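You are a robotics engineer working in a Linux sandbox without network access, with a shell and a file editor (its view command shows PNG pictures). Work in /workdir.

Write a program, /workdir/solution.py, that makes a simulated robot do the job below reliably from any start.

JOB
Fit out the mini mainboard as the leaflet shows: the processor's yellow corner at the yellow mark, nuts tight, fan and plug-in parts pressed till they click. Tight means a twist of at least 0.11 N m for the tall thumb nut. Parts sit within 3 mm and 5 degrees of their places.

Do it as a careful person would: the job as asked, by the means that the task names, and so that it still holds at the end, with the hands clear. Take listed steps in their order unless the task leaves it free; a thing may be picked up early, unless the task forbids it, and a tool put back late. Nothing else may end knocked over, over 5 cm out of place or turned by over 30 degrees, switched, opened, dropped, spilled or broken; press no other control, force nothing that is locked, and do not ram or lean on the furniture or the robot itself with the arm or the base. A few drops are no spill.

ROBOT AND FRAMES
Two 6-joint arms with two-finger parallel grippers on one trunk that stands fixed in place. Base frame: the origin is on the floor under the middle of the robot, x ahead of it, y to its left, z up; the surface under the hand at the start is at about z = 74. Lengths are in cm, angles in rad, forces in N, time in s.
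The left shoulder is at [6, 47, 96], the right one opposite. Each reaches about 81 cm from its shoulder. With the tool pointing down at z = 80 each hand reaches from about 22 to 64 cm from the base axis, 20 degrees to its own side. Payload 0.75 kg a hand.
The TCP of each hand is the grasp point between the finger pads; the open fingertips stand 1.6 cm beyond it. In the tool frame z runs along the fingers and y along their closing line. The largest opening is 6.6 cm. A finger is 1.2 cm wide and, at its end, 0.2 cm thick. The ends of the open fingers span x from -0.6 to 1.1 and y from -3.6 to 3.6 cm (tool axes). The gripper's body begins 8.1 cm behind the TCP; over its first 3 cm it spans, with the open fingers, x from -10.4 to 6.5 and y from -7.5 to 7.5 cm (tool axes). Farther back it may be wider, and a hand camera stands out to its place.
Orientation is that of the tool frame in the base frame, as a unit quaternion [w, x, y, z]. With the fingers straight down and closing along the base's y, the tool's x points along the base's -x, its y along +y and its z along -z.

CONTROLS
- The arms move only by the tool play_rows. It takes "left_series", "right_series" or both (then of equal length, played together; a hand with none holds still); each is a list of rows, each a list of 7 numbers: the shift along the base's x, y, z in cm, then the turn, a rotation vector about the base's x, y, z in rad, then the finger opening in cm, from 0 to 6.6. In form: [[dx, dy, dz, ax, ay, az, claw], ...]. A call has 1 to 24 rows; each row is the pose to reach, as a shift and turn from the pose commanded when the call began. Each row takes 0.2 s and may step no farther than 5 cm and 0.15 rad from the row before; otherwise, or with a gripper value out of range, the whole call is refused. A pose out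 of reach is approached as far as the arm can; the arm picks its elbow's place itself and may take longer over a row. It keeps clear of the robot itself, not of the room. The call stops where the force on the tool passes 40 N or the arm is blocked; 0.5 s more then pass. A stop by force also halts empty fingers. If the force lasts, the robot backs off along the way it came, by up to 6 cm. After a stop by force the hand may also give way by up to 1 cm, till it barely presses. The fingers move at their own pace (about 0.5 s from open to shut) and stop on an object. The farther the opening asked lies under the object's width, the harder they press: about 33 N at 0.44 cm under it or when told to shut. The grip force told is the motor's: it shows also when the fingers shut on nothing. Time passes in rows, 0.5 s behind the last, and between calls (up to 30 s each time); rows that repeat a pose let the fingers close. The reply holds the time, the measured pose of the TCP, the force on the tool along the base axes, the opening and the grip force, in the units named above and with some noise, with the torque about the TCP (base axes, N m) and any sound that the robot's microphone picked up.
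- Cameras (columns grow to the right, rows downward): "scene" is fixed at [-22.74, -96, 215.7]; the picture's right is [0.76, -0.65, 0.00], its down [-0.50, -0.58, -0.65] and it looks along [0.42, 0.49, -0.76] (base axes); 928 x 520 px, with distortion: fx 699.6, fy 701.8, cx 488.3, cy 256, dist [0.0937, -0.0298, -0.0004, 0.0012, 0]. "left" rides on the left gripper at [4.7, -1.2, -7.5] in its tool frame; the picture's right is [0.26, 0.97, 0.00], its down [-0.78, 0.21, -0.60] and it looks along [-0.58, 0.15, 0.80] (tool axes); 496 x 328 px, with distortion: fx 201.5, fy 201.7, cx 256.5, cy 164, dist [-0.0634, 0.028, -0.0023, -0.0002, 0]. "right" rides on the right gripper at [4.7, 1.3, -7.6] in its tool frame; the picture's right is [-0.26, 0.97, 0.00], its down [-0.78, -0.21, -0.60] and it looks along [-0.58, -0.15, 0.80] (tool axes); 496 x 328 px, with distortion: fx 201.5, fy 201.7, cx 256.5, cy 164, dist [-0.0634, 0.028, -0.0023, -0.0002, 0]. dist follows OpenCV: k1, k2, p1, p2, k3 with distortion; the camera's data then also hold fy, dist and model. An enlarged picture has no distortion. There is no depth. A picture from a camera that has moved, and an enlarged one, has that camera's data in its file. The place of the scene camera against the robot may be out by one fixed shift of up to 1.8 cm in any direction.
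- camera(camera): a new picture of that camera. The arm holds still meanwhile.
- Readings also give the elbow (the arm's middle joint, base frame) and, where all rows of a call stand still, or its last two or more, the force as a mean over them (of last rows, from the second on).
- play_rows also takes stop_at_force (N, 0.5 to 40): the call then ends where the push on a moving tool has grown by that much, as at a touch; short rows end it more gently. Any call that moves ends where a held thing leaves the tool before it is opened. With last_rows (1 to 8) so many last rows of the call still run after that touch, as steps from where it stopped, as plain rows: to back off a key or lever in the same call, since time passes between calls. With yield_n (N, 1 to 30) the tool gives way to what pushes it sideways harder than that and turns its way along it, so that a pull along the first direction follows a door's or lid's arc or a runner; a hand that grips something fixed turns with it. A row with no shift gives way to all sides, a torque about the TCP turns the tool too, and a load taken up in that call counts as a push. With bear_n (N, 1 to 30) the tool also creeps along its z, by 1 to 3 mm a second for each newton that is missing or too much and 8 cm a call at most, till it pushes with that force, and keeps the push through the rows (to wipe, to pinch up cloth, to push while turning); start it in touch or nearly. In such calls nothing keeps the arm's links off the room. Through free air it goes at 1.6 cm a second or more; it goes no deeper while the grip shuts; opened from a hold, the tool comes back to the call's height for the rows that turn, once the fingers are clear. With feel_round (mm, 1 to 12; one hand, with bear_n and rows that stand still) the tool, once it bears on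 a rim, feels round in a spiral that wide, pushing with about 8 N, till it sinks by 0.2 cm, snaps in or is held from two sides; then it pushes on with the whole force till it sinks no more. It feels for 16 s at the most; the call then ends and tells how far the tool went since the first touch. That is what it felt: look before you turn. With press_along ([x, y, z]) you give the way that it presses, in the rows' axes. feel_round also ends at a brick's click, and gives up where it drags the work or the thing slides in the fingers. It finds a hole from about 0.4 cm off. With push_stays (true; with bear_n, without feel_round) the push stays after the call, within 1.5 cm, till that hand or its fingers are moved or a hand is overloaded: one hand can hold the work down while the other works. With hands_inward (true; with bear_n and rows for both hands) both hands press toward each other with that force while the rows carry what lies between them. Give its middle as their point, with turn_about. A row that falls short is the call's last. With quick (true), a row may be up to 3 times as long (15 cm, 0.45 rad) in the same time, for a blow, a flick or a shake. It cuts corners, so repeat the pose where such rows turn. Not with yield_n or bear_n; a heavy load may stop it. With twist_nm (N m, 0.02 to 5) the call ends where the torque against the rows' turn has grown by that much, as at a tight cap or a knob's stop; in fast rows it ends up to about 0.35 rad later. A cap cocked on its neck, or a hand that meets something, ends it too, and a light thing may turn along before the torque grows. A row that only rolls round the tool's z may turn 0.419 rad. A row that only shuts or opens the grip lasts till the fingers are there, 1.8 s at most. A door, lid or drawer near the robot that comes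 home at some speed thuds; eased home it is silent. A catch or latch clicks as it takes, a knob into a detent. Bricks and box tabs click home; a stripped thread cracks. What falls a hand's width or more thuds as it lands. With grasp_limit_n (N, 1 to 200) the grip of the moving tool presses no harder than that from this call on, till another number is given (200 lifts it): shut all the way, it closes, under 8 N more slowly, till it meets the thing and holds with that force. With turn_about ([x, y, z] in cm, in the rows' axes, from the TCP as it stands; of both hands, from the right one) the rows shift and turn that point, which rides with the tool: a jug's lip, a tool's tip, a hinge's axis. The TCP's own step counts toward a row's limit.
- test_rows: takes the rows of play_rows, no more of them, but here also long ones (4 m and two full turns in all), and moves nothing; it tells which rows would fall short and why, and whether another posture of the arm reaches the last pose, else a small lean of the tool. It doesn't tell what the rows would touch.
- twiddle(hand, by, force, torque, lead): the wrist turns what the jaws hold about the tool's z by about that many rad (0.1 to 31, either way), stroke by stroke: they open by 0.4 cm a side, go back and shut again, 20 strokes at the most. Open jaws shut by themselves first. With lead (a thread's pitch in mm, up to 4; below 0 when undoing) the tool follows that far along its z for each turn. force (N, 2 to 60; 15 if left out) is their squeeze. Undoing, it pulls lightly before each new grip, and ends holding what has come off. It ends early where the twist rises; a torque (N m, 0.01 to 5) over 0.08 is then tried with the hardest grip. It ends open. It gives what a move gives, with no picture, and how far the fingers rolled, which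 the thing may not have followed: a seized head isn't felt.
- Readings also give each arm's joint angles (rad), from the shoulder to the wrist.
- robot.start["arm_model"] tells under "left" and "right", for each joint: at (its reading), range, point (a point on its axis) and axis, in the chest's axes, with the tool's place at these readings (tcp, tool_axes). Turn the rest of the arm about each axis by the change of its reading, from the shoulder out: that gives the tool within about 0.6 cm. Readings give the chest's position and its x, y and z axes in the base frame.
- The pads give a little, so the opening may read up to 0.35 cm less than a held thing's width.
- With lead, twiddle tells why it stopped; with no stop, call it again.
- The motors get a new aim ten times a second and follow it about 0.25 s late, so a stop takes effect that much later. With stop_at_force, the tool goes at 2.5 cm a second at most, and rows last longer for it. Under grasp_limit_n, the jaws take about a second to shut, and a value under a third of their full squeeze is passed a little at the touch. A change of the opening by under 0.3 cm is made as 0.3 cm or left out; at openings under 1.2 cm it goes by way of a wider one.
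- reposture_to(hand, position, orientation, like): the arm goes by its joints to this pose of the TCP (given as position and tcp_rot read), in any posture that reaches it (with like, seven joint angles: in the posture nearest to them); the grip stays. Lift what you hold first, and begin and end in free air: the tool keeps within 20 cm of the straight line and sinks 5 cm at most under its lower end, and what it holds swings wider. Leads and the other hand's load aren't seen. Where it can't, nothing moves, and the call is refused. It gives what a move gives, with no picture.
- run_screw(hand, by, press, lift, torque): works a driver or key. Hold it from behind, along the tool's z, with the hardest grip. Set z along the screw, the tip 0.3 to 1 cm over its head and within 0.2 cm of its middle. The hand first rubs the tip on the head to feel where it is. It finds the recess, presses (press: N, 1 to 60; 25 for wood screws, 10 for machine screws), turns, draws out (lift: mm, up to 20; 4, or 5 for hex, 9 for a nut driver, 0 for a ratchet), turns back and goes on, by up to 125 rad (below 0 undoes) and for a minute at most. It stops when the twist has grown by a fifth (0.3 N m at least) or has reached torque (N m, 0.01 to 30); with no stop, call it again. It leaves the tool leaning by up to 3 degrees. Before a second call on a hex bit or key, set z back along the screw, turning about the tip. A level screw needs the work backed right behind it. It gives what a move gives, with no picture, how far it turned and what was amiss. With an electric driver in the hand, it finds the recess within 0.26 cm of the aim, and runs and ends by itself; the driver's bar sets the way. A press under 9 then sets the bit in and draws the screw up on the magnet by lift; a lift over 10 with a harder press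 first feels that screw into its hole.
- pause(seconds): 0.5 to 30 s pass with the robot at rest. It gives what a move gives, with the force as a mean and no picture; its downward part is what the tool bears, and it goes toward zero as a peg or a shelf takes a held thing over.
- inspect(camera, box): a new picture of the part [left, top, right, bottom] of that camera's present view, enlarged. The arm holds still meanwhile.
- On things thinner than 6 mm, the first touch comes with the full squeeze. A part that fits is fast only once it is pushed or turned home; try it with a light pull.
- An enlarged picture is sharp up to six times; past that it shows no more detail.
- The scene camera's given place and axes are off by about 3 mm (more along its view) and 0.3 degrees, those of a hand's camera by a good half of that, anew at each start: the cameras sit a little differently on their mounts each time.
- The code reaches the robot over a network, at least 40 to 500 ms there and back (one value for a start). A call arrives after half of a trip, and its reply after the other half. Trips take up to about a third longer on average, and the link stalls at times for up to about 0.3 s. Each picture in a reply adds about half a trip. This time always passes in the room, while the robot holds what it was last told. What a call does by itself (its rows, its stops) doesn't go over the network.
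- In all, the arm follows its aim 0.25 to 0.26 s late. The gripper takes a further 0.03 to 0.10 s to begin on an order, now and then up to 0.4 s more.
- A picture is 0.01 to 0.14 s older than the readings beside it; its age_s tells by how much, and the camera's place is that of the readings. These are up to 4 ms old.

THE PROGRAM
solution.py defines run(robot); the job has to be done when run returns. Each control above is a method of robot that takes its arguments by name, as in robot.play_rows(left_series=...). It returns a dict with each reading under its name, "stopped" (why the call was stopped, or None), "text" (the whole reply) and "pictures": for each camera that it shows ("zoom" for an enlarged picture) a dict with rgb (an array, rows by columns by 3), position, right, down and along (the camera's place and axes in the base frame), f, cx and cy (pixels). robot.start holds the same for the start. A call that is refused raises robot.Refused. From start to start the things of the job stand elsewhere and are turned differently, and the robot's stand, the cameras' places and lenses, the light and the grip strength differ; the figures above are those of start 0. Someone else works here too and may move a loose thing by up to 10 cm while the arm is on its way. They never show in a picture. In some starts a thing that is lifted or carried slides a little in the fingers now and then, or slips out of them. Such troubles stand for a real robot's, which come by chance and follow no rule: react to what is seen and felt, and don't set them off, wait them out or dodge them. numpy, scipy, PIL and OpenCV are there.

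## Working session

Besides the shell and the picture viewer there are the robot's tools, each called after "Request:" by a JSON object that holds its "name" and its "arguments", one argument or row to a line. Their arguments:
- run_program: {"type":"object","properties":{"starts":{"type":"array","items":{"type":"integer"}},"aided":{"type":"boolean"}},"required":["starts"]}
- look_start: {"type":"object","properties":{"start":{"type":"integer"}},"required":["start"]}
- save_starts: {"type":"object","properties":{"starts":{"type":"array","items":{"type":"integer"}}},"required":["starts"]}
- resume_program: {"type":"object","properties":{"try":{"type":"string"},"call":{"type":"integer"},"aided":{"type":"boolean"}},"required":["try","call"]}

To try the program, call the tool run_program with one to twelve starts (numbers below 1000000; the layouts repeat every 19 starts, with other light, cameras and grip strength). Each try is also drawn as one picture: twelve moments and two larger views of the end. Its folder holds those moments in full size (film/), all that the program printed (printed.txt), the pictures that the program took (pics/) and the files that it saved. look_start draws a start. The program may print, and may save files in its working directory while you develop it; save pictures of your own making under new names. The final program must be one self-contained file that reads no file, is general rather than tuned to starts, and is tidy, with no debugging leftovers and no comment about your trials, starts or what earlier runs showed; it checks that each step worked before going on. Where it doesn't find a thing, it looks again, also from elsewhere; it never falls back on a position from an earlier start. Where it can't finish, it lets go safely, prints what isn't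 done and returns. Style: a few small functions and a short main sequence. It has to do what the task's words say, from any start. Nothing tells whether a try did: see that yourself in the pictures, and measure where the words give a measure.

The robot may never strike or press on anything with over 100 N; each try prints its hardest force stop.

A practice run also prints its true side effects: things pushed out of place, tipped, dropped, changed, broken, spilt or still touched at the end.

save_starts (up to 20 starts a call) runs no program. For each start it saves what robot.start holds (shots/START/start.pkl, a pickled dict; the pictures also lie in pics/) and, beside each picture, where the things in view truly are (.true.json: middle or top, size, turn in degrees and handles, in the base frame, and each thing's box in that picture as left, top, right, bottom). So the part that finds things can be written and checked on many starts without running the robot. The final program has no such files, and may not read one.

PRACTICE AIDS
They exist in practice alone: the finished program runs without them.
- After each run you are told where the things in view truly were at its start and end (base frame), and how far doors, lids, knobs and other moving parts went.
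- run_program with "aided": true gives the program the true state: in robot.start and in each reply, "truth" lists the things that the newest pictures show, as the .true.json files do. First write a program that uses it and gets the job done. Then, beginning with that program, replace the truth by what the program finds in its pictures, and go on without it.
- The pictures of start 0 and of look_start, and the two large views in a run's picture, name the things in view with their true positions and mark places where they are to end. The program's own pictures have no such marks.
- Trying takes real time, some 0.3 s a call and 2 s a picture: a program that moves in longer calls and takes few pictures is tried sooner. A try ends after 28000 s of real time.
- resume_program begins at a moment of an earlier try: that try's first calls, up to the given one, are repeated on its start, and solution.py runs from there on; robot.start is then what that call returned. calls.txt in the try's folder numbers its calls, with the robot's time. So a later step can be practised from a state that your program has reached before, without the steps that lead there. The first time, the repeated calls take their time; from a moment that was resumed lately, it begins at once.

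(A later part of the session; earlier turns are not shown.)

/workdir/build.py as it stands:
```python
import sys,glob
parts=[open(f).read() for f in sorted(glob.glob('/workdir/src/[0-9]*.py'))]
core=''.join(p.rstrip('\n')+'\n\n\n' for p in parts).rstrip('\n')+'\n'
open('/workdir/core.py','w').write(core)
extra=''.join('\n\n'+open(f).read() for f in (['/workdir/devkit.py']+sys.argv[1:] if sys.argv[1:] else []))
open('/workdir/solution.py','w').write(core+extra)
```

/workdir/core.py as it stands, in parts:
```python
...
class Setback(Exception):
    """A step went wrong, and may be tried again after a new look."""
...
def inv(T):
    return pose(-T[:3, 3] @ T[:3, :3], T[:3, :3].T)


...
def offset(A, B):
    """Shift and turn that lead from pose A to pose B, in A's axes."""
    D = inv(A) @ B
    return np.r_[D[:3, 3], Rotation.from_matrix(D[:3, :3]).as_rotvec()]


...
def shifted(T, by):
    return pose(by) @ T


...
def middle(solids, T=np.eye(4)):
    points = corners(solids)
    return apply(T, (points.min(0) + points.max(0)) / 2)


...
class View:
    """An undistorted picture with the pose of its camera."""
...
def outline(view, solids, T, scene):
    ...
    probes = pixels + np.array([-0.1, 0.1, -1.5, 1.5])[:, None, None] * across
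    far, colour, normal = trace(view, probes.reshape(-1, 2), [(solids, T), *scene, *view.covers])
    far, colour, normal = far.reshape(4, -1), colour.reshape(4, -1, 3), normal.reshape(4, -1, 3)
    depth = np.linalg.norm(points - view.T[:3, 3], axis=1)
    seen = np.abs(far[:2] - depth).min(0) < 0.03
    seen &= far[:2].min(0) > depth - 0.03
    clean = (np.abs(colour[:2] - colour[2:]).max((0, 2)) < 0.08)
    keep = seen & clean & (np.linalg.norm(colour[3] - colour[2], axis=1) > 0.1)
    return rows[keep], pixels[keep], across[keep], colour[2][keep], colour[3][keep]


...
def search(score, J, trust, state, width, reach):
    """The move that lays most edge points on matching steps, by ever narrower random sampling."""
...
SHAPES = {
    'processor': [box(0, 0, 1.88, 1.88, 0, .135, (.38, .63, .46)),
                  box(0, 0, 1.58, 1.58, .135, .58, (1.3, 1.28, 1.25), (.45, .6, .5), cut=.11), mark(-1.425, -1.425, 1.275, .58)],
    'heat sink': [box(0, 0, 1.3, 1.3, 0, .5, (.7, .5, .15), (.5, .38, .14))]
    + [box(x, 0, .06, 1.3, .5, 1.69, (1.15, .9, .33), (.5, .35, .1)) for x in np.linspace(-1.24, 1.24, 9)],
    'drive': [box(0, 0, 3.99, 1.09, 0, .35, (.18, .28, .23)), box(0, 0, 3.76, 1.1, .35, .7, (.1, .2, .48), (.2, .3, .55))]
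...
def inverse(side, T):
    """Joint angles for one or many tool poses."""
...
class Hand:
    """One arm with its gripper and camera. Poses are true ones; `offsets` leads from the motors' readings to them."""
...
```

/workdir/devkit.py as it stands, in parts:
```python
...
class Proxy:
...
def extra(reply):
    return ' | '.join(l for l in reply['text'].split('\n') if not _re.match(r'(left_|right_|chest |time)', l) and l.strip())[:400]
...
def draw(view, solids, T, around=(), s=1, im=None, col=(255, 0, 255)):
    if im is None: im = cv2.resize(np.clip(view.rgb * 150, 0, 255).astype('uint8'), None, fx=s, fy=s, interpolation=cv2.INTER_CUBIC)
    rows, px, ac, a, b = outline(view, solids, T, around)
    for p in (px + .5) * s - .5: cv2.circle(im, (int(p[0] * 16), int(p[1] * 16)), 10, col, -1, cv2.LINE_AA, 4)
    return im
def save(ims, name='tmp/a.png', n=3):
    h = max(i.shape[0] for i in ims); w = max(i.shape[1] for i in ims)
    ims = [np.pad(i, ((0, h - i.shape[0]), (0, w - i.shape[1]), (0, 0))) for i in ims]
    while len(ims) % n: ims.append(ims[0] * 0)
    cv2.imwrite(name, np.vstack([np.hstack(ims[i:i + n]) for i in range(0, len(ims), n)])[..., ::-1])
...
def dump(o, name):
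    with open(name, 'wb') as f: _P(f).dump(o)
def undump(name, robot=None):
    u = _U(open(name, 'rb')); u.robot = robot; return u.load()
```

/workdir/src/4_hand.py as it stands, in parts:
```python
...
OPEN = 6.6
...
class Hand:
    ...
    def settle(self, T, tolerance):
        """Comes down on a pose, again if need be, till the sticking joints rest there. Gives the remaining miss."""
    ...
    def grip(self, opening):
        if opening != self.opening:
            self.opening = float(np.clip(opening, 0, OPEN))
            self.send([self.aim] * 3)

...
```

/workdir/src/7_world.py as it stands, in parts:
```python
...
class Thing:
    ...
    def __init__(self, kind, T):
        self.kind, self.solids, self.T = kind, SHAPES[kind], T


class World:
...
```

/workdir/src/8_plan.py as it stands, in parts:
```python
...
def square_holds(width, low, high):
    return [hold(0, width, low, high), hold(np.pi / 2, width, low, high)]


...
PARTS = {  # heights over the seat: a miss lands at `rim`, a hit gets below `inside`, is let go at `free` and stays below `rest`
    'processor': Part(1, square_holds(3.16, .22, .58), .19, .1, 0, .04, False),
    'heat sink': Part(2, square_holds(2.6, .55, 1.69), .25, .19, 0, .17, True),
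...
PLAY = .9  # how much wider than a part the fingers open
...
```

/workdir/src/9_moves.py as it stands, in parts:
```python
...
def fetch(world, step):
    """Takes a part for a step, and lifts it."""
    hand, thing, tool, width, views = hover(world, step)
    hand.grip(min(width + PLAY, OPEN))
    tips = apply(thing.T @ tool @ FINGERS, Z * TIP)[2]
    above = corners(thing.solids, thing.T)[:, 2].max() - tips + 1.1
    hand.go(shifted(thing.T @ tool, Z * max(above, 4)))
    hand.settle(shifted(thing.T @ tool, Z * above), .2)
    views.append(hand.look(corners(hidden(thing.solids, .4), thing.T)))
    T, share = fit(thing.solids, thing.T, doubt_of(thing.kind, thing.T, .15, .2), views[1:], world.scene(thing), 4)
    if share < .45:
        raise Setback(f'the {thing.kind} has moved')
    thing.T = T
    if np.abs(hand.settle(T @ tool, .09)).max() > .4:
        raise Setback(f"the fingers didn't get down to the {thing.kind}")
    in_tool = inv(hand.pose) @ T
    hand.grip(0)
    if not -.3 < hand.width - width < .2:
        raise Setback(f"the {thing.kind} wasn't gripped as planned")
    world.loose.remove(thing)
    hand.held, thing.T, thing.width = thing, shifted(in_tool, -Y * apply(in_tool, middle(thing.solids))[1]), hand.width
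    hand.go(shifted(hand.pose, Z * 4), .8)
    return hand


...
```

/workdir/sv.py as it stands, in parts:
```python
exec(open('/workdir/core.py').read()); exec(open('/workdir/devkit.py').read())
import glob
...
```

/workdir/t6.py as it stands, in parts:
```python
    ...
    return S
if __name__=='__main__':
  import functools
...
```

```bash
cd /workdir && cat > devrun.py <<'EOF'
import traceback as _tb
RESUME = None
STOP_AFTER = None
class D: robot = None; fits = []; plays = []; depth = 0; file = None; world = None; notes = []
def log(*a):
    if D.file is None: D.file = open('log.txt', 'w')
    t = next((l[3].get('time') for l in D.robot.log[::-1] if l[3].get('time') is not None), 0) if D.robot else 0
    print(f'[{D.robot.n} {t:.0f}s]', ' ' * D.depth + ' '.join(map(str, a)), file=D.file, flush=True)
def brief(o):
    if isinstance(o, Thing): return o.kind
    if isinstance(o, Hand): return o.side
    if isinstance(o, (World, Part, View)): return ''
    if isinstance(o, np.ndarray):
        if o.shape == (4, 4): return f'<{o[0,3]:.2f} {o[1,3]:.2f} {o[2,3]:.2f} y{np.degrees(np.arctan2(o[1,0],o[0,0])):.0f} t{np.degrees(np.arccos(min(abs(o[2,2]),1))):.0f}>'
        return str(o.round(3).tolist()) if o.size < 8 else f'arr{o.shape}'
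    if isinstance(o, (tuple, list)): return '(' + ' '.join(filter(None, map(brief, o))) + ')' if len(o) < 7 else ''
    if isinstance(o, (float, np.floating)): return f'{o:.3f}'
    if isinstance(o, Solid): return ''
    return str(o)
def _wrap(name, owner=None, entry=False):
    f = getattr(owner, name) if owner else globals()[name]
    def g(*a, **k):
        args = ' '.join(filter(None, map(brief, a)))
        if entry: log(name, args); D.depth += 1
        try: r = f(*a, **k)
        except Exception as e:
            if not getattr(e, 'told', 0): log('!!', name, type(e).__name__, e); e.told = 1
            raise
        finally: D.depth -= entry
        if not entry: log(name, args, '->', brief(r))
        elif r is not None: log(' =', name, brief(r))
        return r
    setattr(owner, name, g) if owner else globals().__setitem__(name, g)
for _n in 'calibrate survey hover fetch lay_down insert click_in tighten withdraw relocate review inspect finish sunk_in'.split(): _wrap(_n, entry=True)
for _n in 'fit_mount locate_board peck misplacement yellowness best_press let_go travel'.split(): _wrap(_n)
for _n in 'settle',: _wrap(_n, Hand)
for _n in 'put',: _wrap(_n, Route)
_fit, _snap, _play, _push, _grip, _stroke, _persist, _run, _stock = fit, Hand.snap, Hand.play, Hand.push, Hand.grip, stroke, persist, run, take_stock
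def _meta(v): return dict(number=v.number, T=v.T.copy(), covers=list(v.covers), f=v.f, centre=v.centre, mean=v.rgb.mean((0, 1)), shape=getattr(v, 'shape', None))
def fit(solids, start, spread, views, scene=(), rounds=4):
    T, share = _fit(solids, start, spread, views, scene, rounds)
    f = _sys._getframe(1); names = []
    while f: names.append(f.f_code.co_name); f = f.f_back
    names = [n for n in names if n not in ('g', '<listcomp>', '<genexpr>')]
    if 'take_stock' not in names and 'board_in' not in names and 'find' not in names:
        kind = next((k for k, s in SHAPES.items() if s is solids), '?')
        D.fits.append(dict(n=D.robot.n, who=names[:3], kind=kind, solids=solids, start=start, spread=spread, views=[_meta(v) for v in views], scene=list(scene), rounds=rounds, T=T, share=share))
        d = offset(start, T); move = middle(solids, T) - middle(solids, start) if solids else d[:3]
        log(f'fit#{len(D.fits)-1}', names[0], kind, [v.number for v in views], f'share {share:.2f} moved', move.round(2).tolist(), np.degrees(d[3:]).round(1).tolist())
    return T, share
def _snap2(s, *a):
    v = _snap(s, *a); v.number = D.robot.n; return v
def _play2(s, path):
    q0, trim = s.q, s.trim; _play(s, path)
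    D.plays.append(dict(n=D.robot.n, side=s.side, q0=q0, path=np.array(path[-6:]), trim=trim, aim=inverse(s.side, s.aim), q=s.q, held=s.held and s.held.kind, who=_sys._getframe(1).f_code.co_name))
def _force(s): return np.round(s.reply.get(s.side + '_mean force', s.reply[s.side + '_force']), 1).tolist()
def _push2(s, force):
    T = s.pose; _push(s, force); log('push', brief(force), 'moved', (s.pose - T)[:3, 3].round(2).tolist(), 'read', _force(s), 'HEARD' * s.heard)
def _grip2(s, opening):
    new = opening != s.opening; _grip(s, opening)
    if new and not D.quiet: log('grip', s.side, round(opening, 2), '->', s.width, s.reply[s.side + '_grasp_force'])
D.quiet = False
def stroke(hand, poses):
    n = len(D.robot.log); D.quiet = True
    try: _stroke(hand, poses)
    finally:
        D.quiet = False; s = hand.side
        log('stroke', len(poses), [(l[3][s + '_width'], l[3][s + '_torque'][2], l[3][s + '_position'][2]) for l in D.robot.log[n:]], 'end miss', (hand.pose - poses[0])[:3, 3].round(2).tolist())
def take_stock(world, views):
    _stock(world, views); log('stock', ' '.join(f'{t.kind}{brief(t.T)}' for t in world.loose))
def persist(world, task, *a):
    D.world = world; dump(world, f'ck{D.robot.n}.pkl'); log('======', task.__name__, *map(brief, a), 'cpu', round(_time.process_time()))
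    if STOP_AFTER and a and a[0].kind == STOP_AFTER: return False
    return _persist(world, task, *a)
Hand.snap, Hand.play, Hand.push, Hand.grip = _snap2, _play2, _push2, _grip2
def _call_hook(name, r):
    e = extra(r) if name != 'inspect' else ''
    if 'heard' in e or r.get('stopped'): log('**', e)
def run(robot):
    global World, prepare
    D.robot = robot = Proxy(robot); robot.hook = _call_hook
    try:
        if RESUME:
            import glob
            robot.n = int(_re.search(r'ck(\d+)', RESUME)[1]); world = undump(RESUME, robot)
            while world.due and persist(world, fit_part, world.due[0]): world.due.pop(0)
            persist(world, finish); print('due', [s.kind for s in world.due])
        else: _run(robot)
    except Exception:
        log(_tb.format_exc()); print(_tb.format_exc()[-700:])
    finally:
        log('END cpu', round(_time.process_time())); dump(dict(fits=D.fits, plays=D.plays, log=robot.log, world=D.world), 'rec.pkl')
EOF
python3 - <<'EOF'
s=open('/workdir/devkit.py').read()
s=s.replace("            return r\n        return call","            if 'hook' in s.__dict__: s.hook(name, r)\n            return r\n        return call")
open('/workdir/devkit.py','w').write(s)
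EOF
python3 build.py devrun.py && python3 -m pyflakes core.py 2>&1 | head; python3 -c "exec(open('solution.py').read())"; grep -n "heard" runs/03*/printed.txt | head -3
```

```text
python3.13: No module named pyflakes
runs/036_start4/printed.txt:16:  press 40 [ 1.83 -0.18 -4.11  0.89 -0.75  0.87] [ 6.07 12.31 25.99] ['heard: snap'] [ -0.86  63.35  42.86 -14.39  34.56   1.04] [  0.21 -18.27 -12.35   0.54  -3.62   0.  ] 
runs/036_start4/printed.txt:29:  press 28 [-0.16 -0.45  0.01 -0.17 -0.36 -0.08] [ 4.35 -4.56 22.44] ['heard: snap'] [-0.27 32.24 27.44 -6.91  4.55  1.13] [  0.17 -13.13  -8.2    0.49  -1.23   0.04] 
```

```bash
cd /workdir && python3 - <<'EOF'
s=open('src/7_world.py').read()
s=s.replace("        self.kind, self.solids, self.T = kind, SHAPES[kind], T\n","        self.kind, self.solids, self.T = kind, SHAPES[kind], T\n        self.width, self.clicked = 0, False\n")
open('src/7_world.py','w').write(s)
EOF
python3 build.py devrun.py
```

```text
(no output)
```

Request:
{"name": "run_program", "arguments": {
  "starts": [61,57,58],
  "aided": true
}}

```text
start 61: the program ran to its end; ended at 166 s after 128 calls; force stops 0; side effects: pc cpu is still touched; picture: runs/048_start61/film.png
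truly, at the start (base frame, cm): green mainboard middle [40.8, 2.9, 76.0], turned -92.0 degrees; processor middle [30.9, 19.0, 75.7], turned -93.0 degrees; low cooler middle [46.3, 20.5, 75.5], turned -86.0 degrees; orange spacer middle [36.5, 41.0, 74.6], turned -29.0 degrees; orange spacer middle [60.6, 30.0, 74.6], turned 125.0 degrees; orange spacer middle [38.3, 16.4, 74.6], turned -101.0 degrees; tall thumb nut middle [46.2, -10.0, 75.0], turned -21.0 degrees; tall thumb nut middle [49.3, -15.5, 75.3], turned 130.0 degrees; tall thumb nut middle [68.8, -22.3, 75.0], turned -33.0 degrees; tall thumb nut middle [50.5, -32.6, 75.0], turned 174.0 degrees; red memory module middle [35.7, -9.8, 76.2], turned -92.0 degrees; red memory module middle [35.6, -14.0, 76.2], turned -92.0 degrees; small fan middle [37.3, 34.9, 74.6], turned -148.0 degrees; blue drive middle [33.8, -25.6, 74.6], turned -75.0 degrees; gold heat sink middle [28.1, -21.5, 74.8], turned -44.0 degrees; purple radio module middle [59.0, -33.1, 74.7], turned 135.0 degrees
truly, at the end (base frame, cm): green mainboard middle [40.8, 2.9, 76.0], turned -92.0 degrees; processor middle [31.0, 19.2, 75.8], turned -93.0 degrees; low cooler middle [46.3, 20.5, 75.5], turned -86.0 degrees; orange spacer middle [36.5, 41.0, 74.6], turned -29.0 degrees; orange spacer middle [60.6, 30.0, 74.6], turned 125.0 degrees; orange spacer middle [38.3, 16.4, 74.6], turned -101.0 degrees; tall thumb nut middle [46.2, -10.0, 75.0], turned -21.0 degrees; tall thumb nut middle [49.3, -15.5, 75.3], turned 130.0 degrees; tall thumb nut middle [68.8, -22.3, 75.0], turned -33.0 degrees; tall thumb nut middle [50.5, -32.6, 75.0], turned 174.0 degrees; red memory module middle [35.7, -9.8, 76.2], turned -92.0 degrees; red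 memory module middle [35.6, -14.0, 76.2], turned -92.0 degrees; small fan middle [37.3, 34.9, 74.6], turned -148.0 degrees; blue drive middle [33.8, -25.6, 74.6], turned -75.0 degrees; gold heat sink middle [28.1, -21.5, 74.8], turned -44.0 degrees; purple radio module middle [59.0, -33.1, 74.7], turned 135.0 degrees
Trying again, because the processor wasn't gripped as planned
sh2
    T = s.pose; _push(s, force); log('push', brief(force), 'moved', (s.pose - T)[:3, 3].round(2).tolist(), 'read', _force(s), 'HEARD' * s.heard)
                ~~~~~^^^^^^^^^^
  File "solution.py", line 532, in push
    aim = forward(self.side, self.q + lag(self.q, 0) + levers @ force / STIFFNESS)
                                      ~~~^^^^^^^^^^^
  File "solution.py", line 443, in lag
    return (way * (5, 6.3 + 10.4 * load, 8, 3, 1.7, 5) - np.array([0, 7.1 + 19.6 * load, 10, 0, 6 * lean, 0])) / 1000
            ~~~~~~~~~~~~~~~~~~~~~~~~~~~~~~~~~~~~~~~~~~~^~~~~~~~~~~~~~~~~~~~~~~~~~~~~~~~~~~~~~~~~~~~~~~~~~~~~~
ValueError: operands could not be broadcast together with shapes (0,) (6,)

start 57: the program ran to its end; ended at 157 s after 126 calls; force stops 0; side effects: pc cpu is still touched; picture: runs/048_start57/film.png
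truly, at the start (base frame, cm): green mainboard middle [45.4, -2.4, 76.0], turned -87.0 degrees; processor middle [36.8, 12.5, 75.7], turned -75.0 degrees; low cooler middle [48.9, 21.4, 75.5], turned 1.0 degrees; orange spacer middle [52.4, 13.3, 74.6], turned 4.0 degrees; orange spacer middle [44.5, 14.1, 74.6], turned 160.0 degrees; orange spacer middle [50.1, 31.3, 74.6], turned -96.0 degrees; orange spacer middle [52.1, 34.7, 74.6], turned -126.0 degrees; tall thumb nut middle [58.9, -12.7, 75.0], turned -123.0 degrees; tall thumb nut middle [50.6, -18.7, 75.0], turned -22.0 degrees; tall thumb nut middle [54.3, -30.1, 75.3], turned -173.0 degrees; tall thumb nut middle [70.3, -39.2, 75.0], turned 154.0 degrees; red memory module middle [40.1, -20.2, 76.2], turned -93.0 degrees; red memory module middle [39.9, -24.4, 76.2], turned -93.0 degrees; small fan middle [36.4, 24.2, 74.6], turned -43.0 degrees; blue drive middle [39.4, -34.9, 74.6], turned -149.0 degrees; gold heat sink middle [50.4, -34.9, 74.8], turned -109.0 degrees
truly, at the end (base frame, cm): green mainboard middle [45.4, -2.4, 76.0], turned -87.0 degrees; processor middle [36.8, 12.5, 75.8], turned -77.0 degrees; low cooler middle [48.9, 21.4, 75.5], turned 1.0 degrees; orange spacer middle [52.4, 13.3, 74.6], turned 4.0 degrees; orange spacer middle [44.5, 14.1, 74.6], turned 160.0 degrees; tall thumb nut middle [58.9, -12.7, 75.0], turned -123.0 degrees; tall thumb nut middle [50.6, -18.7, 75.0], turned -22.0 degrees; tall thumb nut middle [54.3, -30.1, 75.3], turned -173.0 degrees; tall thumb nut middle [70.3, -39.2, 75.0], turned 154.0 degrees; red memory module middle [40.1, -20.2, 76.2], turned -93.0 degrees; red memory module middle [39.9, -24.4, 76.2], turned -93.0 degrees; small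 fan middle [36.4, 24.2, 74.6], turned -43.0 degrees; blue drive middle [39.4, -34.9, 74.6], turned -149.0 degrees; gold heat sink middle [50.4, -34.9, 74.8], turned -109.0 degrees; purple radio module middle [54.9, -42.5, 74.7], turned 101.0 degrees; processor rest middle [36.8, 12.5, 74.7], turned -75.0 degrees
Trying again, because the processor wasn't gripped as planned
sh2
    T = s.pose; _push(s, force); log('push', brief(force), 'moved', (s.pose - T)[:3, 3].round(2).tolist(), 'read', _force(s), 'HEARD' * s.heard)
                ~~~~~^^^^^^^^^^
  File "solution.py", line 532, in push
    aim = forward(self.side, self.q + lag(self.q, 0) + levers @ force / STIFFNESS)
                                      ~~~^^^^^^^^^^^
  File "solution.py", line 443, in lag
    return (way * (5, 6.3 + 10.4 * load, 8, 3, 1.7, 5) - np.array([0, 7.1 + 19.6 * load, 10, 0, 6 * lean, 0])) / 1000
            ~~~~~~~~~~~~~~~~~~~~~~~~~~~~~~~~~~~~~~~~~~~^~~~~~~~~~~~~~~~~~~~~~~~~~~~~~~~~~~~~~~~~~~~~~~~~~~~~~
ValueError: operands could not be broadcast together with shapes (0,) (6,)

start 58: the program ran to its end; ended at 179 s after 143 calls; force stops 0; side effects: pc cpu is still touched; picture: runs/048_start58/film.png
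truly, at the start (base frame, cm): green mainboard middle [42.7, 7.2, 76.0], turned 1.0 degrees; processor middle [42.9, 22.3, 75.7], turned -107.0 degrees; low cooler middle [48.1, 32.6, 75.5], turned 84.0 degrees; orange spacer middle [30.2, 26.0, 74.6], turned 93.0 degrees; orange spacer middle [60.4, 39.0, 74.6], turned -14.0 degrees; orange spacer middle [30.0, 33.5, 74.6], turned -79.0 degrees; orange spacer middle [29.4, 21.7, 74.6], turned 93.0 degrees; tall thumb nut middle [46.4, -8.4, 75.0], turned 53.0 degrees; tall thumb nut middle [50.0, -16.4, 75.8], turned -71.0 degrees; tall thumb nut middle [57.6, -20.0, 75.0], turned 8.0 degrees; tall thumb nut middle [62.9, -26.3, 75.0], turned 103.0 degrees; red memory module middle [35.7, -5.9, 76.2], turned -101.0 degrees; red memory module middle [34.9, -10.0, 76.2], turned -101.0 degrees; small fan middle [36.1, 32.1, 74.6], turned -101.0 degrees; blue drive middle [42.3, -20.2, 74.6], turned -128.0 degrees; gold heat sink middle [32.9, -21.8, 74.8], turned -123.0 degrees
truly, at the end (base frame, cm): green mainboard middle [42.7, 7.2, 76.0], turned 1.0 degrees; processor middle [40.5, 8.4, 75.8], turned 1.0 degrees; low cooler middle [48.1, 32.6, 75.5], turned 84.0 degrees; orange spacer middle [30.2, 26.0, 74.6], turned 93.0 degrees; orange spacer middle [60.4, 39.0, 74.6], turned -14.0 degrees; orange spacer middle [30.0, 33.5, 74.6], turned -79.0 degrees; orange spacer middle [29.4, 21.7, 74.6], turned 93.0 degrees; tall thumb nut middle [46.4, -8.4, 75.0], turned 53.0 degrees; tall thumb nut middle [50.0, -16.4, 75.8], turned -71.0 degrees; tall thumb nut middle [57.6, -20.0, 75.0], turned 8.0 degrees; red memory module middle [35.7, -5.9, 76.2], turned -101.0 degrees; red memory module middle [34.9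, -10.0, 76.2], turned -101.0 degrees; small fan middle [36.1, 32.1, 74.6], turned -101.0 degrees; blue drive middle [42.3, -20.2, 74.6], turned -128.0 degrees; purple radio module middle [51.6, -30.9, 74.7], turned 67.0 degrees; processor rest middle [42.9, 22.3, 74.7], turned -107.0 degrees
sh2
    T = s.pose; _push(s, force); log('push', brief(force), 'moved', (s.pose - T)[:3, 3].round(2).tolist(), 'read', _force(s), 'HEARD' * s.heard)
                ~~~~~^^^^^^^^^^
  File "solution.py", line 532, in push
    aim = forward(self.side, self.q + lag(self.q, 0) + levers @ force / STIFFNESS)
                                      ~~~^^^^^^^^^^^
  File "solution.py", line 443, in lag
    return (way * (5, 6.3 + 10.4 * load, 8, 3, 1.7, 5) - np.array([0, 7.1 + 19.6 * load, 10, 0, 6 * lean, 0])) / 1000
            ~~~~~~~~~~~~~~~~~~~~~~~~~~~~~~~~~~~~~~~~~~~^~~~~~~~~~~~~~~~~~~~~~~~~~~~~~~~~~~~~~~~~~~~~~~~~~~~~~
ValueError: operands could not be broadcast together with shapes (0,) (6,)
```

```bash
cd /workdir; cat runs/048_start58/log.txt | cut -c1-220 | head -90; tail -32 runs/048_start61/log.txt | cut -c1-200 | head -20
```

```text
[0 0s] ====== prepare cpu 0
[0 0s] calibrate (left right)
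[5 7s]  grip left 1.5 -> 1.48 0.1
[7 8s]  grip left 4 -> 3.98 0.1
[9 10s]  grip left 6.6 -> 6.58 0.1
[10 10s]  fit#0 fit_mount ? [6, 8, 10] share 0.95 moved [-0.0, -0.07, -0.14] [-0.1, 0.2, 0.1]
[10 10s]  fit_mount left -> True
[14 13s]  locate_board left -> <43.10 8.30 73.40 y-0 t3>
[15 13s]  fit#1 calibrate board [15] share 0.90 moved [0.02, 0.05, 0.05] [0.1, 0.0, 0.1]
[17 17s]  fit#2 calibrate board [17] share 0.92 moved [-0.15, -0.11, 0.03] [0.3, -0.4, 0.4]
[19 20s]  fit#3 calibrate board [19] share 0.91 moved [-0.05, 0.08, -0.02] [0.1, 0.0, -0.1]
[21 21s]  fit#4 calibrate board [21] share 0.89 moved [-0.01, -0.02, -0.03] [-0.0, 0.1, -0.1]
[23 24s]  fit#5 calibrate board [23] share 0.90 moved [0.05, -0.01, 0.03] [-0.1, -0.1, 0.3]
[25 26s]  fit#6 calibrate board [25] share 0.95 moved [-0.02, -0.01, 0.01] [0.1, 0.0, -0.1]
[27 28s]  fit#7 calibrate board [27] share 0.94 moved [0.01, -0.04, -0.0] [-0.1, -0.0, 0.1]
[29 31s]  fit#8 calibrate board [29] share 0.86 moved [-0.03, 0.1, 0.04] [0.2, -0.0, -0.1]
[33 37s]  grip right 1.5 -> 1.48 0.1
[35 39s]  grip right 4 -> 3.98 0.1
[37 40s]  grip right 6.6 -> 6.58 0.0
[38 40s]  fit#9 fit_mount ? [34, 36, 38] share 0.97 moved [-0.3, 0.04, 0.41] [-0.1, 0.1, -0.0]
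[38 40s]  fit_mount right -> True
[42 44s]  locate_board right -> <42.52 8.01 74.03 y4 t1>
[43 44s]  fit#10 calibrate board [43] share 0.86 moved [-0.0, -0.04, -0.02] [-0.1, 0.0, -0.0]
[45 49s]  fit#11 calibrate board [45] share 0.91 moved [-0.09, -0.13, 0.08] [-0.0, 0.2, 0.2]
[47 52s]  fit#12 calibrate board [47] share 0.86 moved [0.04, -0.09, -0.03] [-0.0, 0.0, -0.0]
[49 54s]  fit#13 calibrate board [49] share 0.86 moved [0.1, -0.09, 0.01] [-0.1, -0.2, 0.1]
[51 57s]  fit#14 calibrate board [51] share 0.88 moved [-0.04, -0.0, 0.06] [0.2, -0.0, -0.0]
[53 59s]  fit#15 calibrate board [53] share 0.84 moved [-0.01, -0.02, 0.01] [-0.0, 0.1, -0.1]
[55 62s]  fit#16 calibrate board [55] share 0.91 moved [-0.18, 0.0, 0.0] [-0.1, 0.2, -0.0]
[57 66s]  fit#17 calibrate board [57] share 0.92 moved [0.05, -0.06, 0.0] [0.2, -0.0, -0.0]
[58 69s]  = calibrate <43.14 6.72 74.00 y0 t0>
[58 69s] ====== fit_part processor cpu 15
[58 69s] survey 
[59 71s]  grip left 1.2 -> 1.16 0.0
[60 73s]  travel left <20.00 30.00 108.00 y165 t9> -> None
[64 73s]  fit#18 register board [61, 62, 63, 64] share 0.87 moved [0.12, -0.13, -0.1] [-0.4, -0.1, 0.1]
[65 76s]  travel left <27.00 30.00 108.00 y165 t11> -> None
[69 76s]  fit#19 register board [66, 67, 68, 69] share 0.90 moved [-0.0, 0.07, -0.03] [-0.0, -0.1, 0.1]
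[70 79s]  travel left <33.00 30.00 108.00 y165 t16> -> None
[74 79s]  fit#20 register board [71, 72, 73, 74] share 0.90 moved [-0.04, 0.11, -0.05] [0.1, -0.0, 0.1]
[75 82s]  travel left <38.00 30.00 108.00 y164 t24> -> None
[79 82s]  fit#21 register board [76, 77, 78, 79] share 0.90 moved [-0.01, 0.15, -0.14] [0.0, -0.1, -0.0]
[80 85s]  travel left <42.00 30.00 108.00 y162 t34> -> None
[84 85s]  fit#22 register board [81, 82, 83, 84] share 0.00 moved [0.0, 0.0, 0.0] [0.0, 0.0, 0.0]
[85 88s]  travel left <27.00 38.00 102.00 y180 t11> -> None
[86 90s]  grip right 1.2 -> 1.17 0.0
[87 92s]  travel right <20.00 -30.00 108.00 y-165 t9> -> None
[91 92s]  fit#23 register board [88, 89, 90, 91] share 0.81 moved [-0.17, 0.36, -0.19] [0.3, 0.0, 0.2]
[92 95s]  travel right <27.00 -30.00 108.00 y-165 t11> -> None
[96 95s]  fit#24 register board [93, 94, 95, 96] share 0.81 moved [-0.2, 0.22, -0.02] [0.2, -0.1, 0.1]
[97 98s]  travel right <33.00 -30.00 108.00 y-165 t16> -> None
[101 98s]  fit#25 register board [98, 99, 100, 101] share 0.87 moved [-0.2, 0.14, 0.03] [0.1, -0.1, 0.1]
[102 101s]  travel right <38.00 -30.00 108.00 y-164 t24> -> None
[106 101s]  fit#26 register board [103, 104, 105, 106] share 0.88 moved [-0.17, 0.1, -0.03] [0.2, -0.2, 0.2]
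[107 104s]  travel right <42.00 -30.00 108.00 y-162 t34> -> None
[111 104s]  fit#27 register board [108, 109, 110, 111] share 0.00 moved [0.0, 0.0, 0.0] [0.0, 0.0, 0.0]
[112 107s]  travel right <27.00 -38.00 102.00 y180 t11> -> None
[112 107s]  fit#28 furnish leaflet [61, 66, 71, 76, 81, 88, 93, 98, 103, 108] share 0.98 moved [0.64, -1.12, 0.0] [0.0, 0.0, 0.2]
[112 107s]  fit#29 furnish leaflet [61, 62, 63, 64, 66, 67, 68, 69, 71, 72, 73, 74, 76, 77, 78, 79, 81, 82, 83, 84, 88, 89, 90, 91, 93, 94, 95, 96, 98, 99, 100, 101, 103, 104, 105, 106, 108, 109, 110, 111] share 0.74 mov
[112 107s]  stock memory<35.24 -10.42 74.56 y78 t0> memory<35.99 -6.35 74.65 y78 t0> peg rack<51.47 -15.07 73.99 y-1 t0> memory rack<35.51 -8.31 73.93 y79 t0> drive<42.50 -20.73 74.00 y51 t0> radio<51.66 -31.60 74.00 y66
[112 107s] fetch processor
[112 107s]  hover processor
[113 142s]   travel left <43.47 21.79 84.29 y73 t4> -> None
[114 143s]   grip left 6.16 -> 6.17 0.1
[114 143s]   review left processor
[115 143s]    fit#30 register board [115] share 0.86 moved [-0.11, 0.04, -0.07] [0.0, -0.0, -0.1]
[115 143s]    fit#31 review cooler [115] share 0.00 moved [0.0, 0.0, 0.0] [0.0, 0.0, 0.0]
[115 143s]    fit#32 review stand [115] share 1.00 moved [-0.11, 0.05, 0.06] [-0.0, -0.0, 0.5]
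[115 143s]    fit#33 review processor [115] share 0.98 moved [-0.07, 0.03, -0.07] [-0.0, 0.0, 0.1]
[116 143s]    fit#34 identify processor [115, 116] share 0.98 moved [0.01, 0.0, -0.0] [-0.1, 0.4, -0.0]
[116 143s]    fit#35 identify processor [115, 116] share 0.66 moved [0.01, -0.01, -0.05] [0.2, 0.1, -0.2]
[116 143s]    fit#36 identify processor [115, 116] share 0.66 moved [0.01, -0.01, -0.05] [0.1, -0.3, -0.2]
[116 143s]    fit#37 identify processor [115, 116] share 0.66 moved [0.01, -0.01, -0.04] [-0.2, -0.1, -0.2]
[116 143s]    yellowness () <43.42 21.86 75.34 y-107 t0> -> 0.797
[116 143s]    yellowness () <43.43 21.84 75.30 y-17 t0> -> -0.009
[116 143s]    yellowness () <43.43 21.84 75.30 y73 t0> -> 0.045
[116 143s]    yellowness () <43.43 21.84 75.31 y163 t0> -> 0.039
[116 143s]    = review ()
[116 143s]   = hover (left processor <0.26 0.00 1.88 y180 t4> 3.160 ())
[117 146s]  grip left 4.06 -> 4.06 0.0
[119 148s]  settle left <43.34 21.60 78.70 y73 t3> 0.200 -> [0.041, -0.043, 0.013]
[120 148s]  fit#38 fetch processor [116, 120] share 0.85 moved [0.01, 0.02, 0.07] [-0.1, 0.3, -0.1]
[129 158s]  settle left <43.35 21.61 77.28 y73 t3> 0.090 -> [0.07, -0.008, 0.121]
[130 159s]  grip left 0 -> 3.08 33.1
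[131 161s]  = fetch left
[131 161s] put <<run_path>.Route object at 0x7fce54cbe710> left -> (True <40.84 7.96 75.50 y-0 t0>)
[131 161s] insert left processor <40.84 7.96 75.50 y-0 t0>
[132 166s]  travel left <41.08 7.96 83.61 y180 t4> -> None
[133 169s]  travel right <27.54 -9.33 94.74 y-123 t34> -> None
[134 169s]  fit#39 register board [134] share 0.86 moved [0.1, -0.05, -0.01] [-0.1, 0.1, 0.1]
[128 166s] withdraw 
[128 166s]  !! withdraw ValueError operands could not be broadcast together with shapes (0,) (6,) 
[128 166s] Traceback (most recent call last):
  File "solution.py", line 1686, in run
    else: _run(robot)
          ~~~~^^^^^^^
  File "solution.py", line 1547, in run
    while world.due and persist(world, fit_part, world.due[0]):
                        ~~~~~~~^^^^^^^^^^^^^^^^^^^^^^^^^^^^^^^
  File "solution.py", line 1672, in persist
    return _persist(world, task, *a)
  File "solution.py", line 1512, in persist
    withdraw(world)
    ~~~~~~~~^^^^^^^
  File "solution.py", line 1623, in g
    try: r = f(*a, **k)
             ~^^^^^^^^^
  File "solution.py", line 1497, in withdraw
    hand.push(0 * Z)
    ~~~~~~~~~^^^^^^^
```

```bash
cd /workdir && sed -n 91,112p runs/048_start58/log.txt | cut -c1-200; for s in 61 57; do grep -B12 "gripped as" runs/048_start$s/log.txt | head -14 | cut -c1-200; done
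cat > rv.py <<'EOF'
exec(open('/workdir/core.py').read()); exec(open('/workdir/devkit.py').read())
import glob, json, sys
def rundir(tag): return glob.glob(f'/workdir/runs/*{tag}')[-1] if '/' not in tag else tag
def rec(tag):
    d = rundir(tag); r = undump(d + '/rec.pkl'); r['dir'] = d; return r
def revive(r, m):
    first = r['log'][0][0] - 1
    f = f"{r['dir']}/pics/{m['number']:03d}_zoom.png"
    if not _os.path.exists(f): f = f"{r['dir']}/pics/{m['number']-first:03d}_zoom.png"
    rgb = cv2.imread(f)[..., ::-1]
    v = View(dict(rgb=rgb, f=m['f'], cx=m['centre'][0] + .5, cy=m['centre'][1] + .5), m['T'], rgb.mean((0, 1)) / m['mean'])
    v.covers, v.number, v.shape = m['covers'], m['number'], m['shape']; return v
def show(r, ks, name='tmp/a.png', s=1.5, n=2, T=None):
    ims = []
    for k in ks:
        f = r['fits'][k]
        for m in f['views']:
            v = revive(r, m); im = draw(v, f['solids'] or v.shape, f['T'] if T is None else T, f['scene'], s)
            cv2.putText(im, f"#{k} {f['who'][0]} {f['kind']} {m['number']} {f['share']:.2f}", (5, 18), 0, .6, (255, 255, 0), 2); ims.append(im)
    save(ims, name, min(n, len(ims)))
if __name__ == '__main__' and len(sys.argv) > 2 and sys.argv[0].endswith('rv.py'):
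    show(rec(sys.argv[1]), map(int, sys.argv[2:]))
EOF
```

```text
[136 171s]  fit#40 register board [136] share 0.82 moved [-0.01, 0.01, -0.02] [-0.1, 0.1, 0.0]
[137 171s]  fit#41 register board [136, 137] share 0.78 moved [-0.0, -0.0, 0.0] [0.0, -0.0, 0.0]
[138 171s]  fit#42 register board [138] share 0.72 moved [0.06, 0.01, 0.05] [0.1, -0.2, -0.1]
[139 171s]  fit#43 register board [138, 139] share 0.71 moved [0.02, 0.01, -0.02] [-0.0, -0.0, -0.0]
[139 171s]  fit#44 fit_held processor [137, 139] share 0.82 moved [0.04, 0.0, 0.09] [0.4, -0.9, -0.0]
[140 174s]  settle left <41.09 8.00 78.02 y180 t2> 0.150 -> [-0.043, -0.044, 0.059]
[143 179s]  peck left <40.92 7.91 75.48 y0 t0> -> [0.046, -0.063, 0.072]
[143 179s]  sunk_in left <-2.20 1.20 1.50 y0 t0>
[143 179s]   !! sunk_in ValueError operands could not be broadcast together with shapes (0,) (6,) 
[143 179s] Traceback (most recent call last):
  File "solution.py", line 1686, in run
    else: _run(robot)
          ~~~~^^^^^^^
  File "solution.py", line 1547, in run
    while world.due and persist(world, fit_part, world.due[0]):
                        ~~~~~~~^^^^^^^^^^^^^^^^^^^^^^^^^^^^^^^
  File "solution.py", line 1672, in persist
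    return _persist(world, task, *a)
  File "solution.py", line 1515, in persist
    task(world, *arguments)
    ~~~~^^^^^^^^^^^^^^^^^^^
  File "solution.py", line 1485, in fit_part
[116 151s]    fit#37 identify processor [115, 116] share 0.65 moved [-0.0, -0.0, 0.02] [0.0, 0.1, 0.1]
[116 151s]    yellowness () <30.65 19.01 75.38 y-93 t0> -> 0.684
[116 151s]    yellowness () <30.63 19.01 75.41 y-3 t0> -> 0.035
[116 151s]    yellowness () <30.63 19.01 75.41 y87 t0> -> 0.056
[116 151s]    yellowness () <30.63 19.01 75.41 y177 t0> -> 0.051
[116 151s]    = review ()
[116 151s]   = hover (left processor <0.00 0.26 1.88 y-90 t4> 3.160 ())
[117 154s]  grip left 4.06 -> 4.03 0.0
[119 157s]  settle left <30.90 18.99 78.73 y177 t4> 0.200 -> [0.023, -0.096, 0.081]
[120 157s]  fit#38 fetch processor [116, 120] share 0.94 moved [-0.01, 0.01, 0.01] [0.1, 0.2, -0.0]
[127 164s]  settle left <30.89 19.00 77.27 y177 t4> 0.090 -> [-0.054, -0.032, -0.03]
[128 166s]  grip left 0 -> 3.37 33.0
[128 166s]  !! fetch Setback the processor wasn't gripped as planned
[116 145s]    fit#37 identify processor [115, 116] share 0.62 moved [-0.01, -0.0, -0.01] [-0.2, -0.1, -0.2]
[116 145s]    yellowness () <36.41 12.51 75.36 y-75 t0> -> 0.908
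[116 145s]    yellowness () <36.41 12.52 75.37 y15 t0> -> 0.023
[116 145s]    yellowness () <36.41 12.52 75.37 y105 t0> -> 0.048
[116 145s]    yellowness () <36.41 12.52 75.37 y-165 t0> -> 0.038
[116 145s]    = review ()
[116 145s]   = hover (left processor <0.01 0.00 1.98 y180 t13> 3.160 ())
[117 147s]  grip left 4.06 -> 4.1 0.0
[119 150s]  settle left <36.43 12.50 78.73 y105 t13> 0.200 -> [0.079, -0.083, 0.109]
[120 150s]  fit#38 fetch processor [116, 120] share 0.71 moved [0.0, -0.04, -0.1] [-0.2, -0.1, -0.2]
[125 155s]  settle left <36.43 12.46 77.24 y105 t13> 0.090 -> [0.07, -0.044, 0.081]
[126 157s]  grip left 0 -> 3.39 27.8
[126 157s]  !! fetch Setback the processor wasn't gripped as planned
```

```bash
cd /workdir && python3 - <<'EOF'
import re
def sub(f,a,b):
    s=open(f).read(); assert s.count(a)==1,(f,a,s.count(a)); open(f,'w').write(s.replace(a,b))
sub('src/4_hand.py',"    return (way * (5, 6.3 + 10.4 * load, 8, 3, 1.7, 5) - np.array([0, 7.1 + 19.6 * load, 10, 0, 6 * lean, 0])) / 1000",
"    return (way * np.array([5, 6.3 + 10.4 * load, 8, 3, 1.7, 5]) - (0, 7.1 + 19.6 * load, 10, 0, 6 * lean, 0)) / 1000")
sub('src/8_plan.py',"square_holds(3.16, .22, .58)","square_holds(3.16, .28, .58)")
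sub('src/9_moves.py',"""    if np.abs(hand.settle(T @ tool, .09)).max() > .4:
        raise Setback(f"the fingers didn't get down to the {thing.kind}")
    in_tool = inv(hand.pose) @ T
    hand.grip(0)
    if not -.3 < hand.width - width < .2:
""","""    for higher in (0, .15):
        hand.grip(min(width + PLAY, OPEN))
        if np.abs(hand.settle(shifted(T @ tool, Z * higher), .09)).max() > .4:
            raise Setback(f"the fingers didn't get down to the {thing.kind}")
        in_tool = inv(hand.pose) @ T
        hand.grip(0)
        if hand.width < width + .1:
            break
    if not -.38 < hand.width - width < .1:
""")
EOF
cat > ed.py <<'EOF'
def sub(f,a,b):
    import glob
    f=glob.glob('/workdir/src/'+f+'*')[0] if '.' not in f else f
    s=open(f).read(); assert s.count(a)==1,(f,a[:60],s.count(a)); open(f,'w').write(s.replace(a,b))
EOF
python3 - <<'EOF'
exec(open('/workdir/ed.py').read())
sub('devrun.py',"    if isinstance(o, (World, Part, View)): return ''","    if isinstance(o, (World, Part, View, Route)): return ''")
sub('devrun.py',"log(_tb.format_exc()); print(_tb.format_exc()[-700:])","log(_tb.format_exc()[-1500:]); print(_tb.format_exc()[-200:])")
EOF
python3 build.py devrun.py
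```

```text
(no output)
```

Request:
{"name": "run_program", "arguments": {
  "starts": [61,57,58],
  "aided": true
}}

```text
start 61: the program ran to its end; ended at 3819 s after 2426 calls; force stops 0; side effects: none; picture: runs/049_start61/film.png
truly, at the start (base frame, cm): green mainboard middle [40.8, 2.9, 76.0], turned -92.0 degrees; processor middle [30.9, 19.0, 75.7], turned -93.0 degrees; low cooler middle [46.3, 20.5, 75.5], turned -86.0 degrees; orange spacer middle [36.5, 41.0, 74.6], turned -29.0 degrees; orange spacer middle [60.6, 30.0, 74.6], turned 125.0 degrees; orange spacer middle [38.3, 16.4, 74.6], turned -101.0 degrees; tall thumb nut middle [46.2, -10.0, 75.0], turned -21.0 degrees; tall thumb nut middle [49.3, -15.5, 75.3], turned 130.0 degrees; tall thumb nut middle [68.8, -22.3, 75.0], turned -33.0 degrees; tall thumb nut middle [50.5, -32.6, 75.0], turned 174.0 degrees; red memory module middle [35.7, -9.8, 76.2], turned -92.0 degrees; red memory module middle [35.6, -14.0, 76.2], turned -92.0 degrees; small fan middle [37.3, 34.9, 74.6], turned -148.0 degrees; blue drive middle [33.8, -25.6, 74.6], turned -75.0 degrees; gold heat sink middle [28.1, -21.5, 74.8], turned -44.0 degrees; purple radio module middle [59.0, -33.1, 74.7], turned 135.0 degrees
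truly, at the end (base frame, cm): green mainboard middle [40.6, 2.8, 76.0], turned -91.0 degrees; processor middle [41.9, 4.9, 75.8], turned -91.0 degrees; low cooler middle [41.8, 5.1, 77.7], turned -91.0 degrees; orange spacer middle [38.1, 8.8, 76.0], turned -31.0 degrees; orange spacer middle [38.0, 1.3, 76.0], turned -178.0 degrees; orange spacer middle [45.6, 1.1, 76.0], turned -102.0 degrees; tall thumb nut middle [38.2, 8.8, 78.4], turned -163.0 degrees; tall thumb nut middle [45.5, 1.1, 78.4], turned 179.0 degrees; tall thumb nut middle [38.0, 1.3, 78.4], turned -70.0 degrees; tall thumb nut middle [45.7, 8.6, 78.4], turned 152.0 degrees; red memory module middle [34.6, -28.3, 74.3], turned 120.0 degrees; red memory module middle [43.0, -0.7, 76.5], turned -91.0 degrees; small fan middle [41.8, 5.1, 79.5], turned 88.0 degrees; blue drive middle [34.5, 6.6, 76.1], turned 88.0 degrees; gold heat sink middle [34.4, 0.4, 76.4], turned -91.0 degrees; processor rest middle [30.9, 19.0, 74.7], turned -93.0 degrees
Trying again, because no heat sink was found
Trying again, because no heat sink was found
Trying again, because no heat sink was found
Trying again, because the nut isn't where it was seen
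Trying again, because the nut isn't where it was seen
Trying again, because the fan doesn't sit on its seat
Trying again, because the memory didn't go in
Trying again, because the memory didn't go in
Trying again, because the memory didn't go in
Trying again, because the memory didn't go in
Trying again, because the memory didn't go in
Trying again, because the memory doesn't sit on its seat
Trying again, because the board isn't where it was
Trying again, because the memory didn't go in
Not done: memory, memory

start 57: the program ran to its end; ended at 1490 s after 1091 calls; force stops 6, the hardest at 40 N; side effects: none; picture: runs/049_start57/film.png
truly, at the start (base frame, cm): green mainboard middle [45.4, -2.4, 76.0], turned -87.0 degrees; processor middle [36.8, 12.5, 75.7], turned -75.0 degrees; low cooler middle [48.9, 21.4, 75.5], turned 1.0 degrees; orange spacer middle [52.4, 13.3, 74.6], turned 4.0 degrees; orange spacer middle [44.5, 14.1, 74.6], turned 160.0 degrees; orange spacer middle [50.1, 31.3, 74.6], turned -96.0 degrees; orange spacer middle [52.1, 34.7, 74.6], turned -126.0 degrees; tall thumb nut middle [58.9, -12.7, 75.0], turned -123.0 degrees; tall thumb nut middle [50.6, -18.7, 75.0], turned -22.0 degrees; tall thumb nut middle [54.3, -30.1, 75.3], turned -173.0 degrees; tall thumb nut middle [70.3, -39.2, 75.0], turned 154.0 degrees; red memory module middle [40.1, -20.2, 76.2], turned -93.0 degrees; red memory module middle [39.9, -24.4, 76.2], turned -93.0 degrees; small fan middle [36.4, 24.2, 74.6], turned -43.0 degrees; blue drive middle [39.4, -34.9, 74.6], turned -149.0 degrees; gold heat sink middle [50.4, -34.9, 74.8], turned -109.0 degrees
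truly, at the end (base frame, cm): green mainboard middle [45.4, -10.6, 76.0], turned -106.0 degrees; processor middle [47.1, -8.9, 75.8], turned -106.0 degrees; low cooler middle [47.2, -8.9, 77.7], turned 74.0 degrees; orange spacer middle [44.5, -4.2, 76.0], turned -11.0 degrees; orange spacer middle [42.5, -11.4, 76.0], turned 131.0 degrees; orange spacer middle [49.7, -13.5, 76.0], turned -66.0 degrees; tall thumb nut middle [58.9, -12.7, 75.0], turned -123.0 degrees; tall thumb nut middle [54.3, -32.9, 75.2], turned 124.0 degrees; tall thumb nut middle [49.8, -13.5, 78.4], turned 125.0 degrees; tall thumb nut middle [70.3, -39.2, 75.0], turned 154.0 degrees; red memory module middle [39.7, -21.5, 76.2], turned -105.0 degrees; red memory module middle [38.6, -25.6, 76.2], turned -105.0 degrees; small fan middle [36.4, 24.2, 74.6], turned -43.0 degrees; blue drive middle [40.4, -5.5, 76.1], turned -106.0 degrees; gold heat sink middle [38.7, -11.5, 76.4], turned -105.0 degrees; purple radio module middle [48.5, -4.0, 76.2], turned -106.0 degrees
Trying again, because the radio didn't go in
Trying again, because the nut isn't where it was seen
Trying again, because the nut has moved
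Trying again, because the nut has moved
Trying again, because the nut doesn't sit on its seat
Trying again, because the right arm was stopped: stopped in row 7 (right hand): the arm was blocked; the commanded pose is now the measured one
Trying again, because the right arm was stopped: stopped in row 6 (right hand): the force on the tool passed its limit at 40 N (the readings are from after the stop); the commanded pose is now the measured one
Trying again, because the right arm was stopped: stopped in row 5 (right hand): the force on the tool passed its limit at 40 N (the readings are from after the stop); the commanded pose is now the measured one
Trying again, because the right arm was stopped: stopped in row 5 (right hand): the force on the tool passed its limit at 40 N (the readings are from after the stop); the commanded pose is now the measured one
Trying again, because the right arm was stopped: stopped in row 8 (right hand): the force on the tool passed its limit at 40 N (the readings are from after the stop); the commanded pose is now the measured one
Trying again, because the right arm was stopped: stopped in row 5 (right hand): the force on the tool passed its limit at 40 N (the readings are from after the stop); the commanded pose is now the measured one
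Trying again, because the right arm was stopped: stopped in row 5 (right hand): the force on the tool passed its limit at 40 N (the readings are from after the stop); the commanded pose is now the measured one
Trying again, because the right arm was stopped: stopped in row 3 (right hand): the held thing left the tool; the commanded pose is now the measured one
Not done: nut, nut, nut, nut, fan, memory, memory

start 58: the program ran to its end; ended at 626 s after 482 calls; force stops 0; side effects: none; picture: runs/049_start58/film.png
truly, at the start (base frame, cm): green mainboard middle [42.7, 7.2, 76.0], turned 1.0 degrees; processor middle [42.9, 22.3, 75.7], turned -107.0 degrees; low cooler middle [48.1, 32.6, 75.5], turned 84.0 degrees; orange spacer middle [30.2, 26.0, 74.6], turned 93.0 degrees; orange spacer middle [60.4, 39.0, 74.6], turned -14.0 degrees; orange spacer middle [30.0, 33.5, 74.6], turned -79.0 degrees; orange spacer middle [29.4, 21.7, 74.6], turned 93.0 degrees; tall thumb nut middle [46.4, -8.4, 75.0], turned 53.0 degrees; tall thumb nut middle [50.0, -16.4, 75.8], turned -71.0 degrees; tall thumb nut middle [57.6, -20.0, 75.0], turned 8.0 degrees; tall thumb nut middle [62.9, -26.3, 75.0], turned 103.0 degrees; red memory module middle [35.7, -5.9, 76.2], turned -101.0 degrees; red memory module middle [34.9, -10.0, 76.2], turned -101.0 degrees; small fan middle [36.1, 32.1, 74.6], turned -101.0 degrees; blue drive middle [42.3, -20.2, 74.6], turned -128.0 degrees; gold heat sink middle [32.9, -21.8, 74.8], turned -123.0 degrees
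truly, at the end (base frame, cm): green mainboard middle [42.6, 7.2, 76.0], turned 0.0 degrees; processor middle [40.5, 8.4, 75.8], turned 0.0 degrees; low cooler middle [48.1, 32.6, 75.5], turned 84.0 degrees; orange spacer middle [30.2, 26.0, 74.6], turned 93.0 degrees; orange spacer middle [60.4, 39.0, 74.6], turned -14.0 degrees; orange spacer middle [30.0, 33.5, 74.6], turned -79.0 degrees; orange spacer middle [29.4, 21.7, 74.6], turned 93.0 degrees; tall thumb nut middle [46.4, -8.4, 75.0], turned 53.0 degrees; tall thumb nut middle [50.0, -16.4, 75.8], turned -71.0 degrees; tall thumb nut middle [62.9, -26.3, 75.0], turned 103.0 degrees; red memory module middle [35.7, -5.9, 76.2], turned -101.0 degrees; red memory module middle [34.9, -10.0, 76.2], turned -101.0 degrees; small fan middle [36.1, 32.1, 74.6], turned -101.0 degrees; blue drive middle [42.3, -20.2, 74.6], turned -128.0 degrees; gold heat sink middle [45.3, 1.0, 76.5], turned 1.0 degrees; purple radio module middle [51.6, -30.9, 74.7], turned 67.0 degrees
Trying again, because the heat sink didn't click
Trying again, because the heat sink didn't click
Trying again, because the heat sink didn't click
Trying again, because the heat sink didn't click
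Trying again, because the heat sink didn't click
Trying again, because the heat sink didn't click
Trying again, because the heat sink didn't click
Trying again, because the heat sink didn't click
Not done: heat sink, drive, radio, spacer, spacer, spacer, spacer, cooler, nut, nut, nut, nut, fan, memory, memory
```

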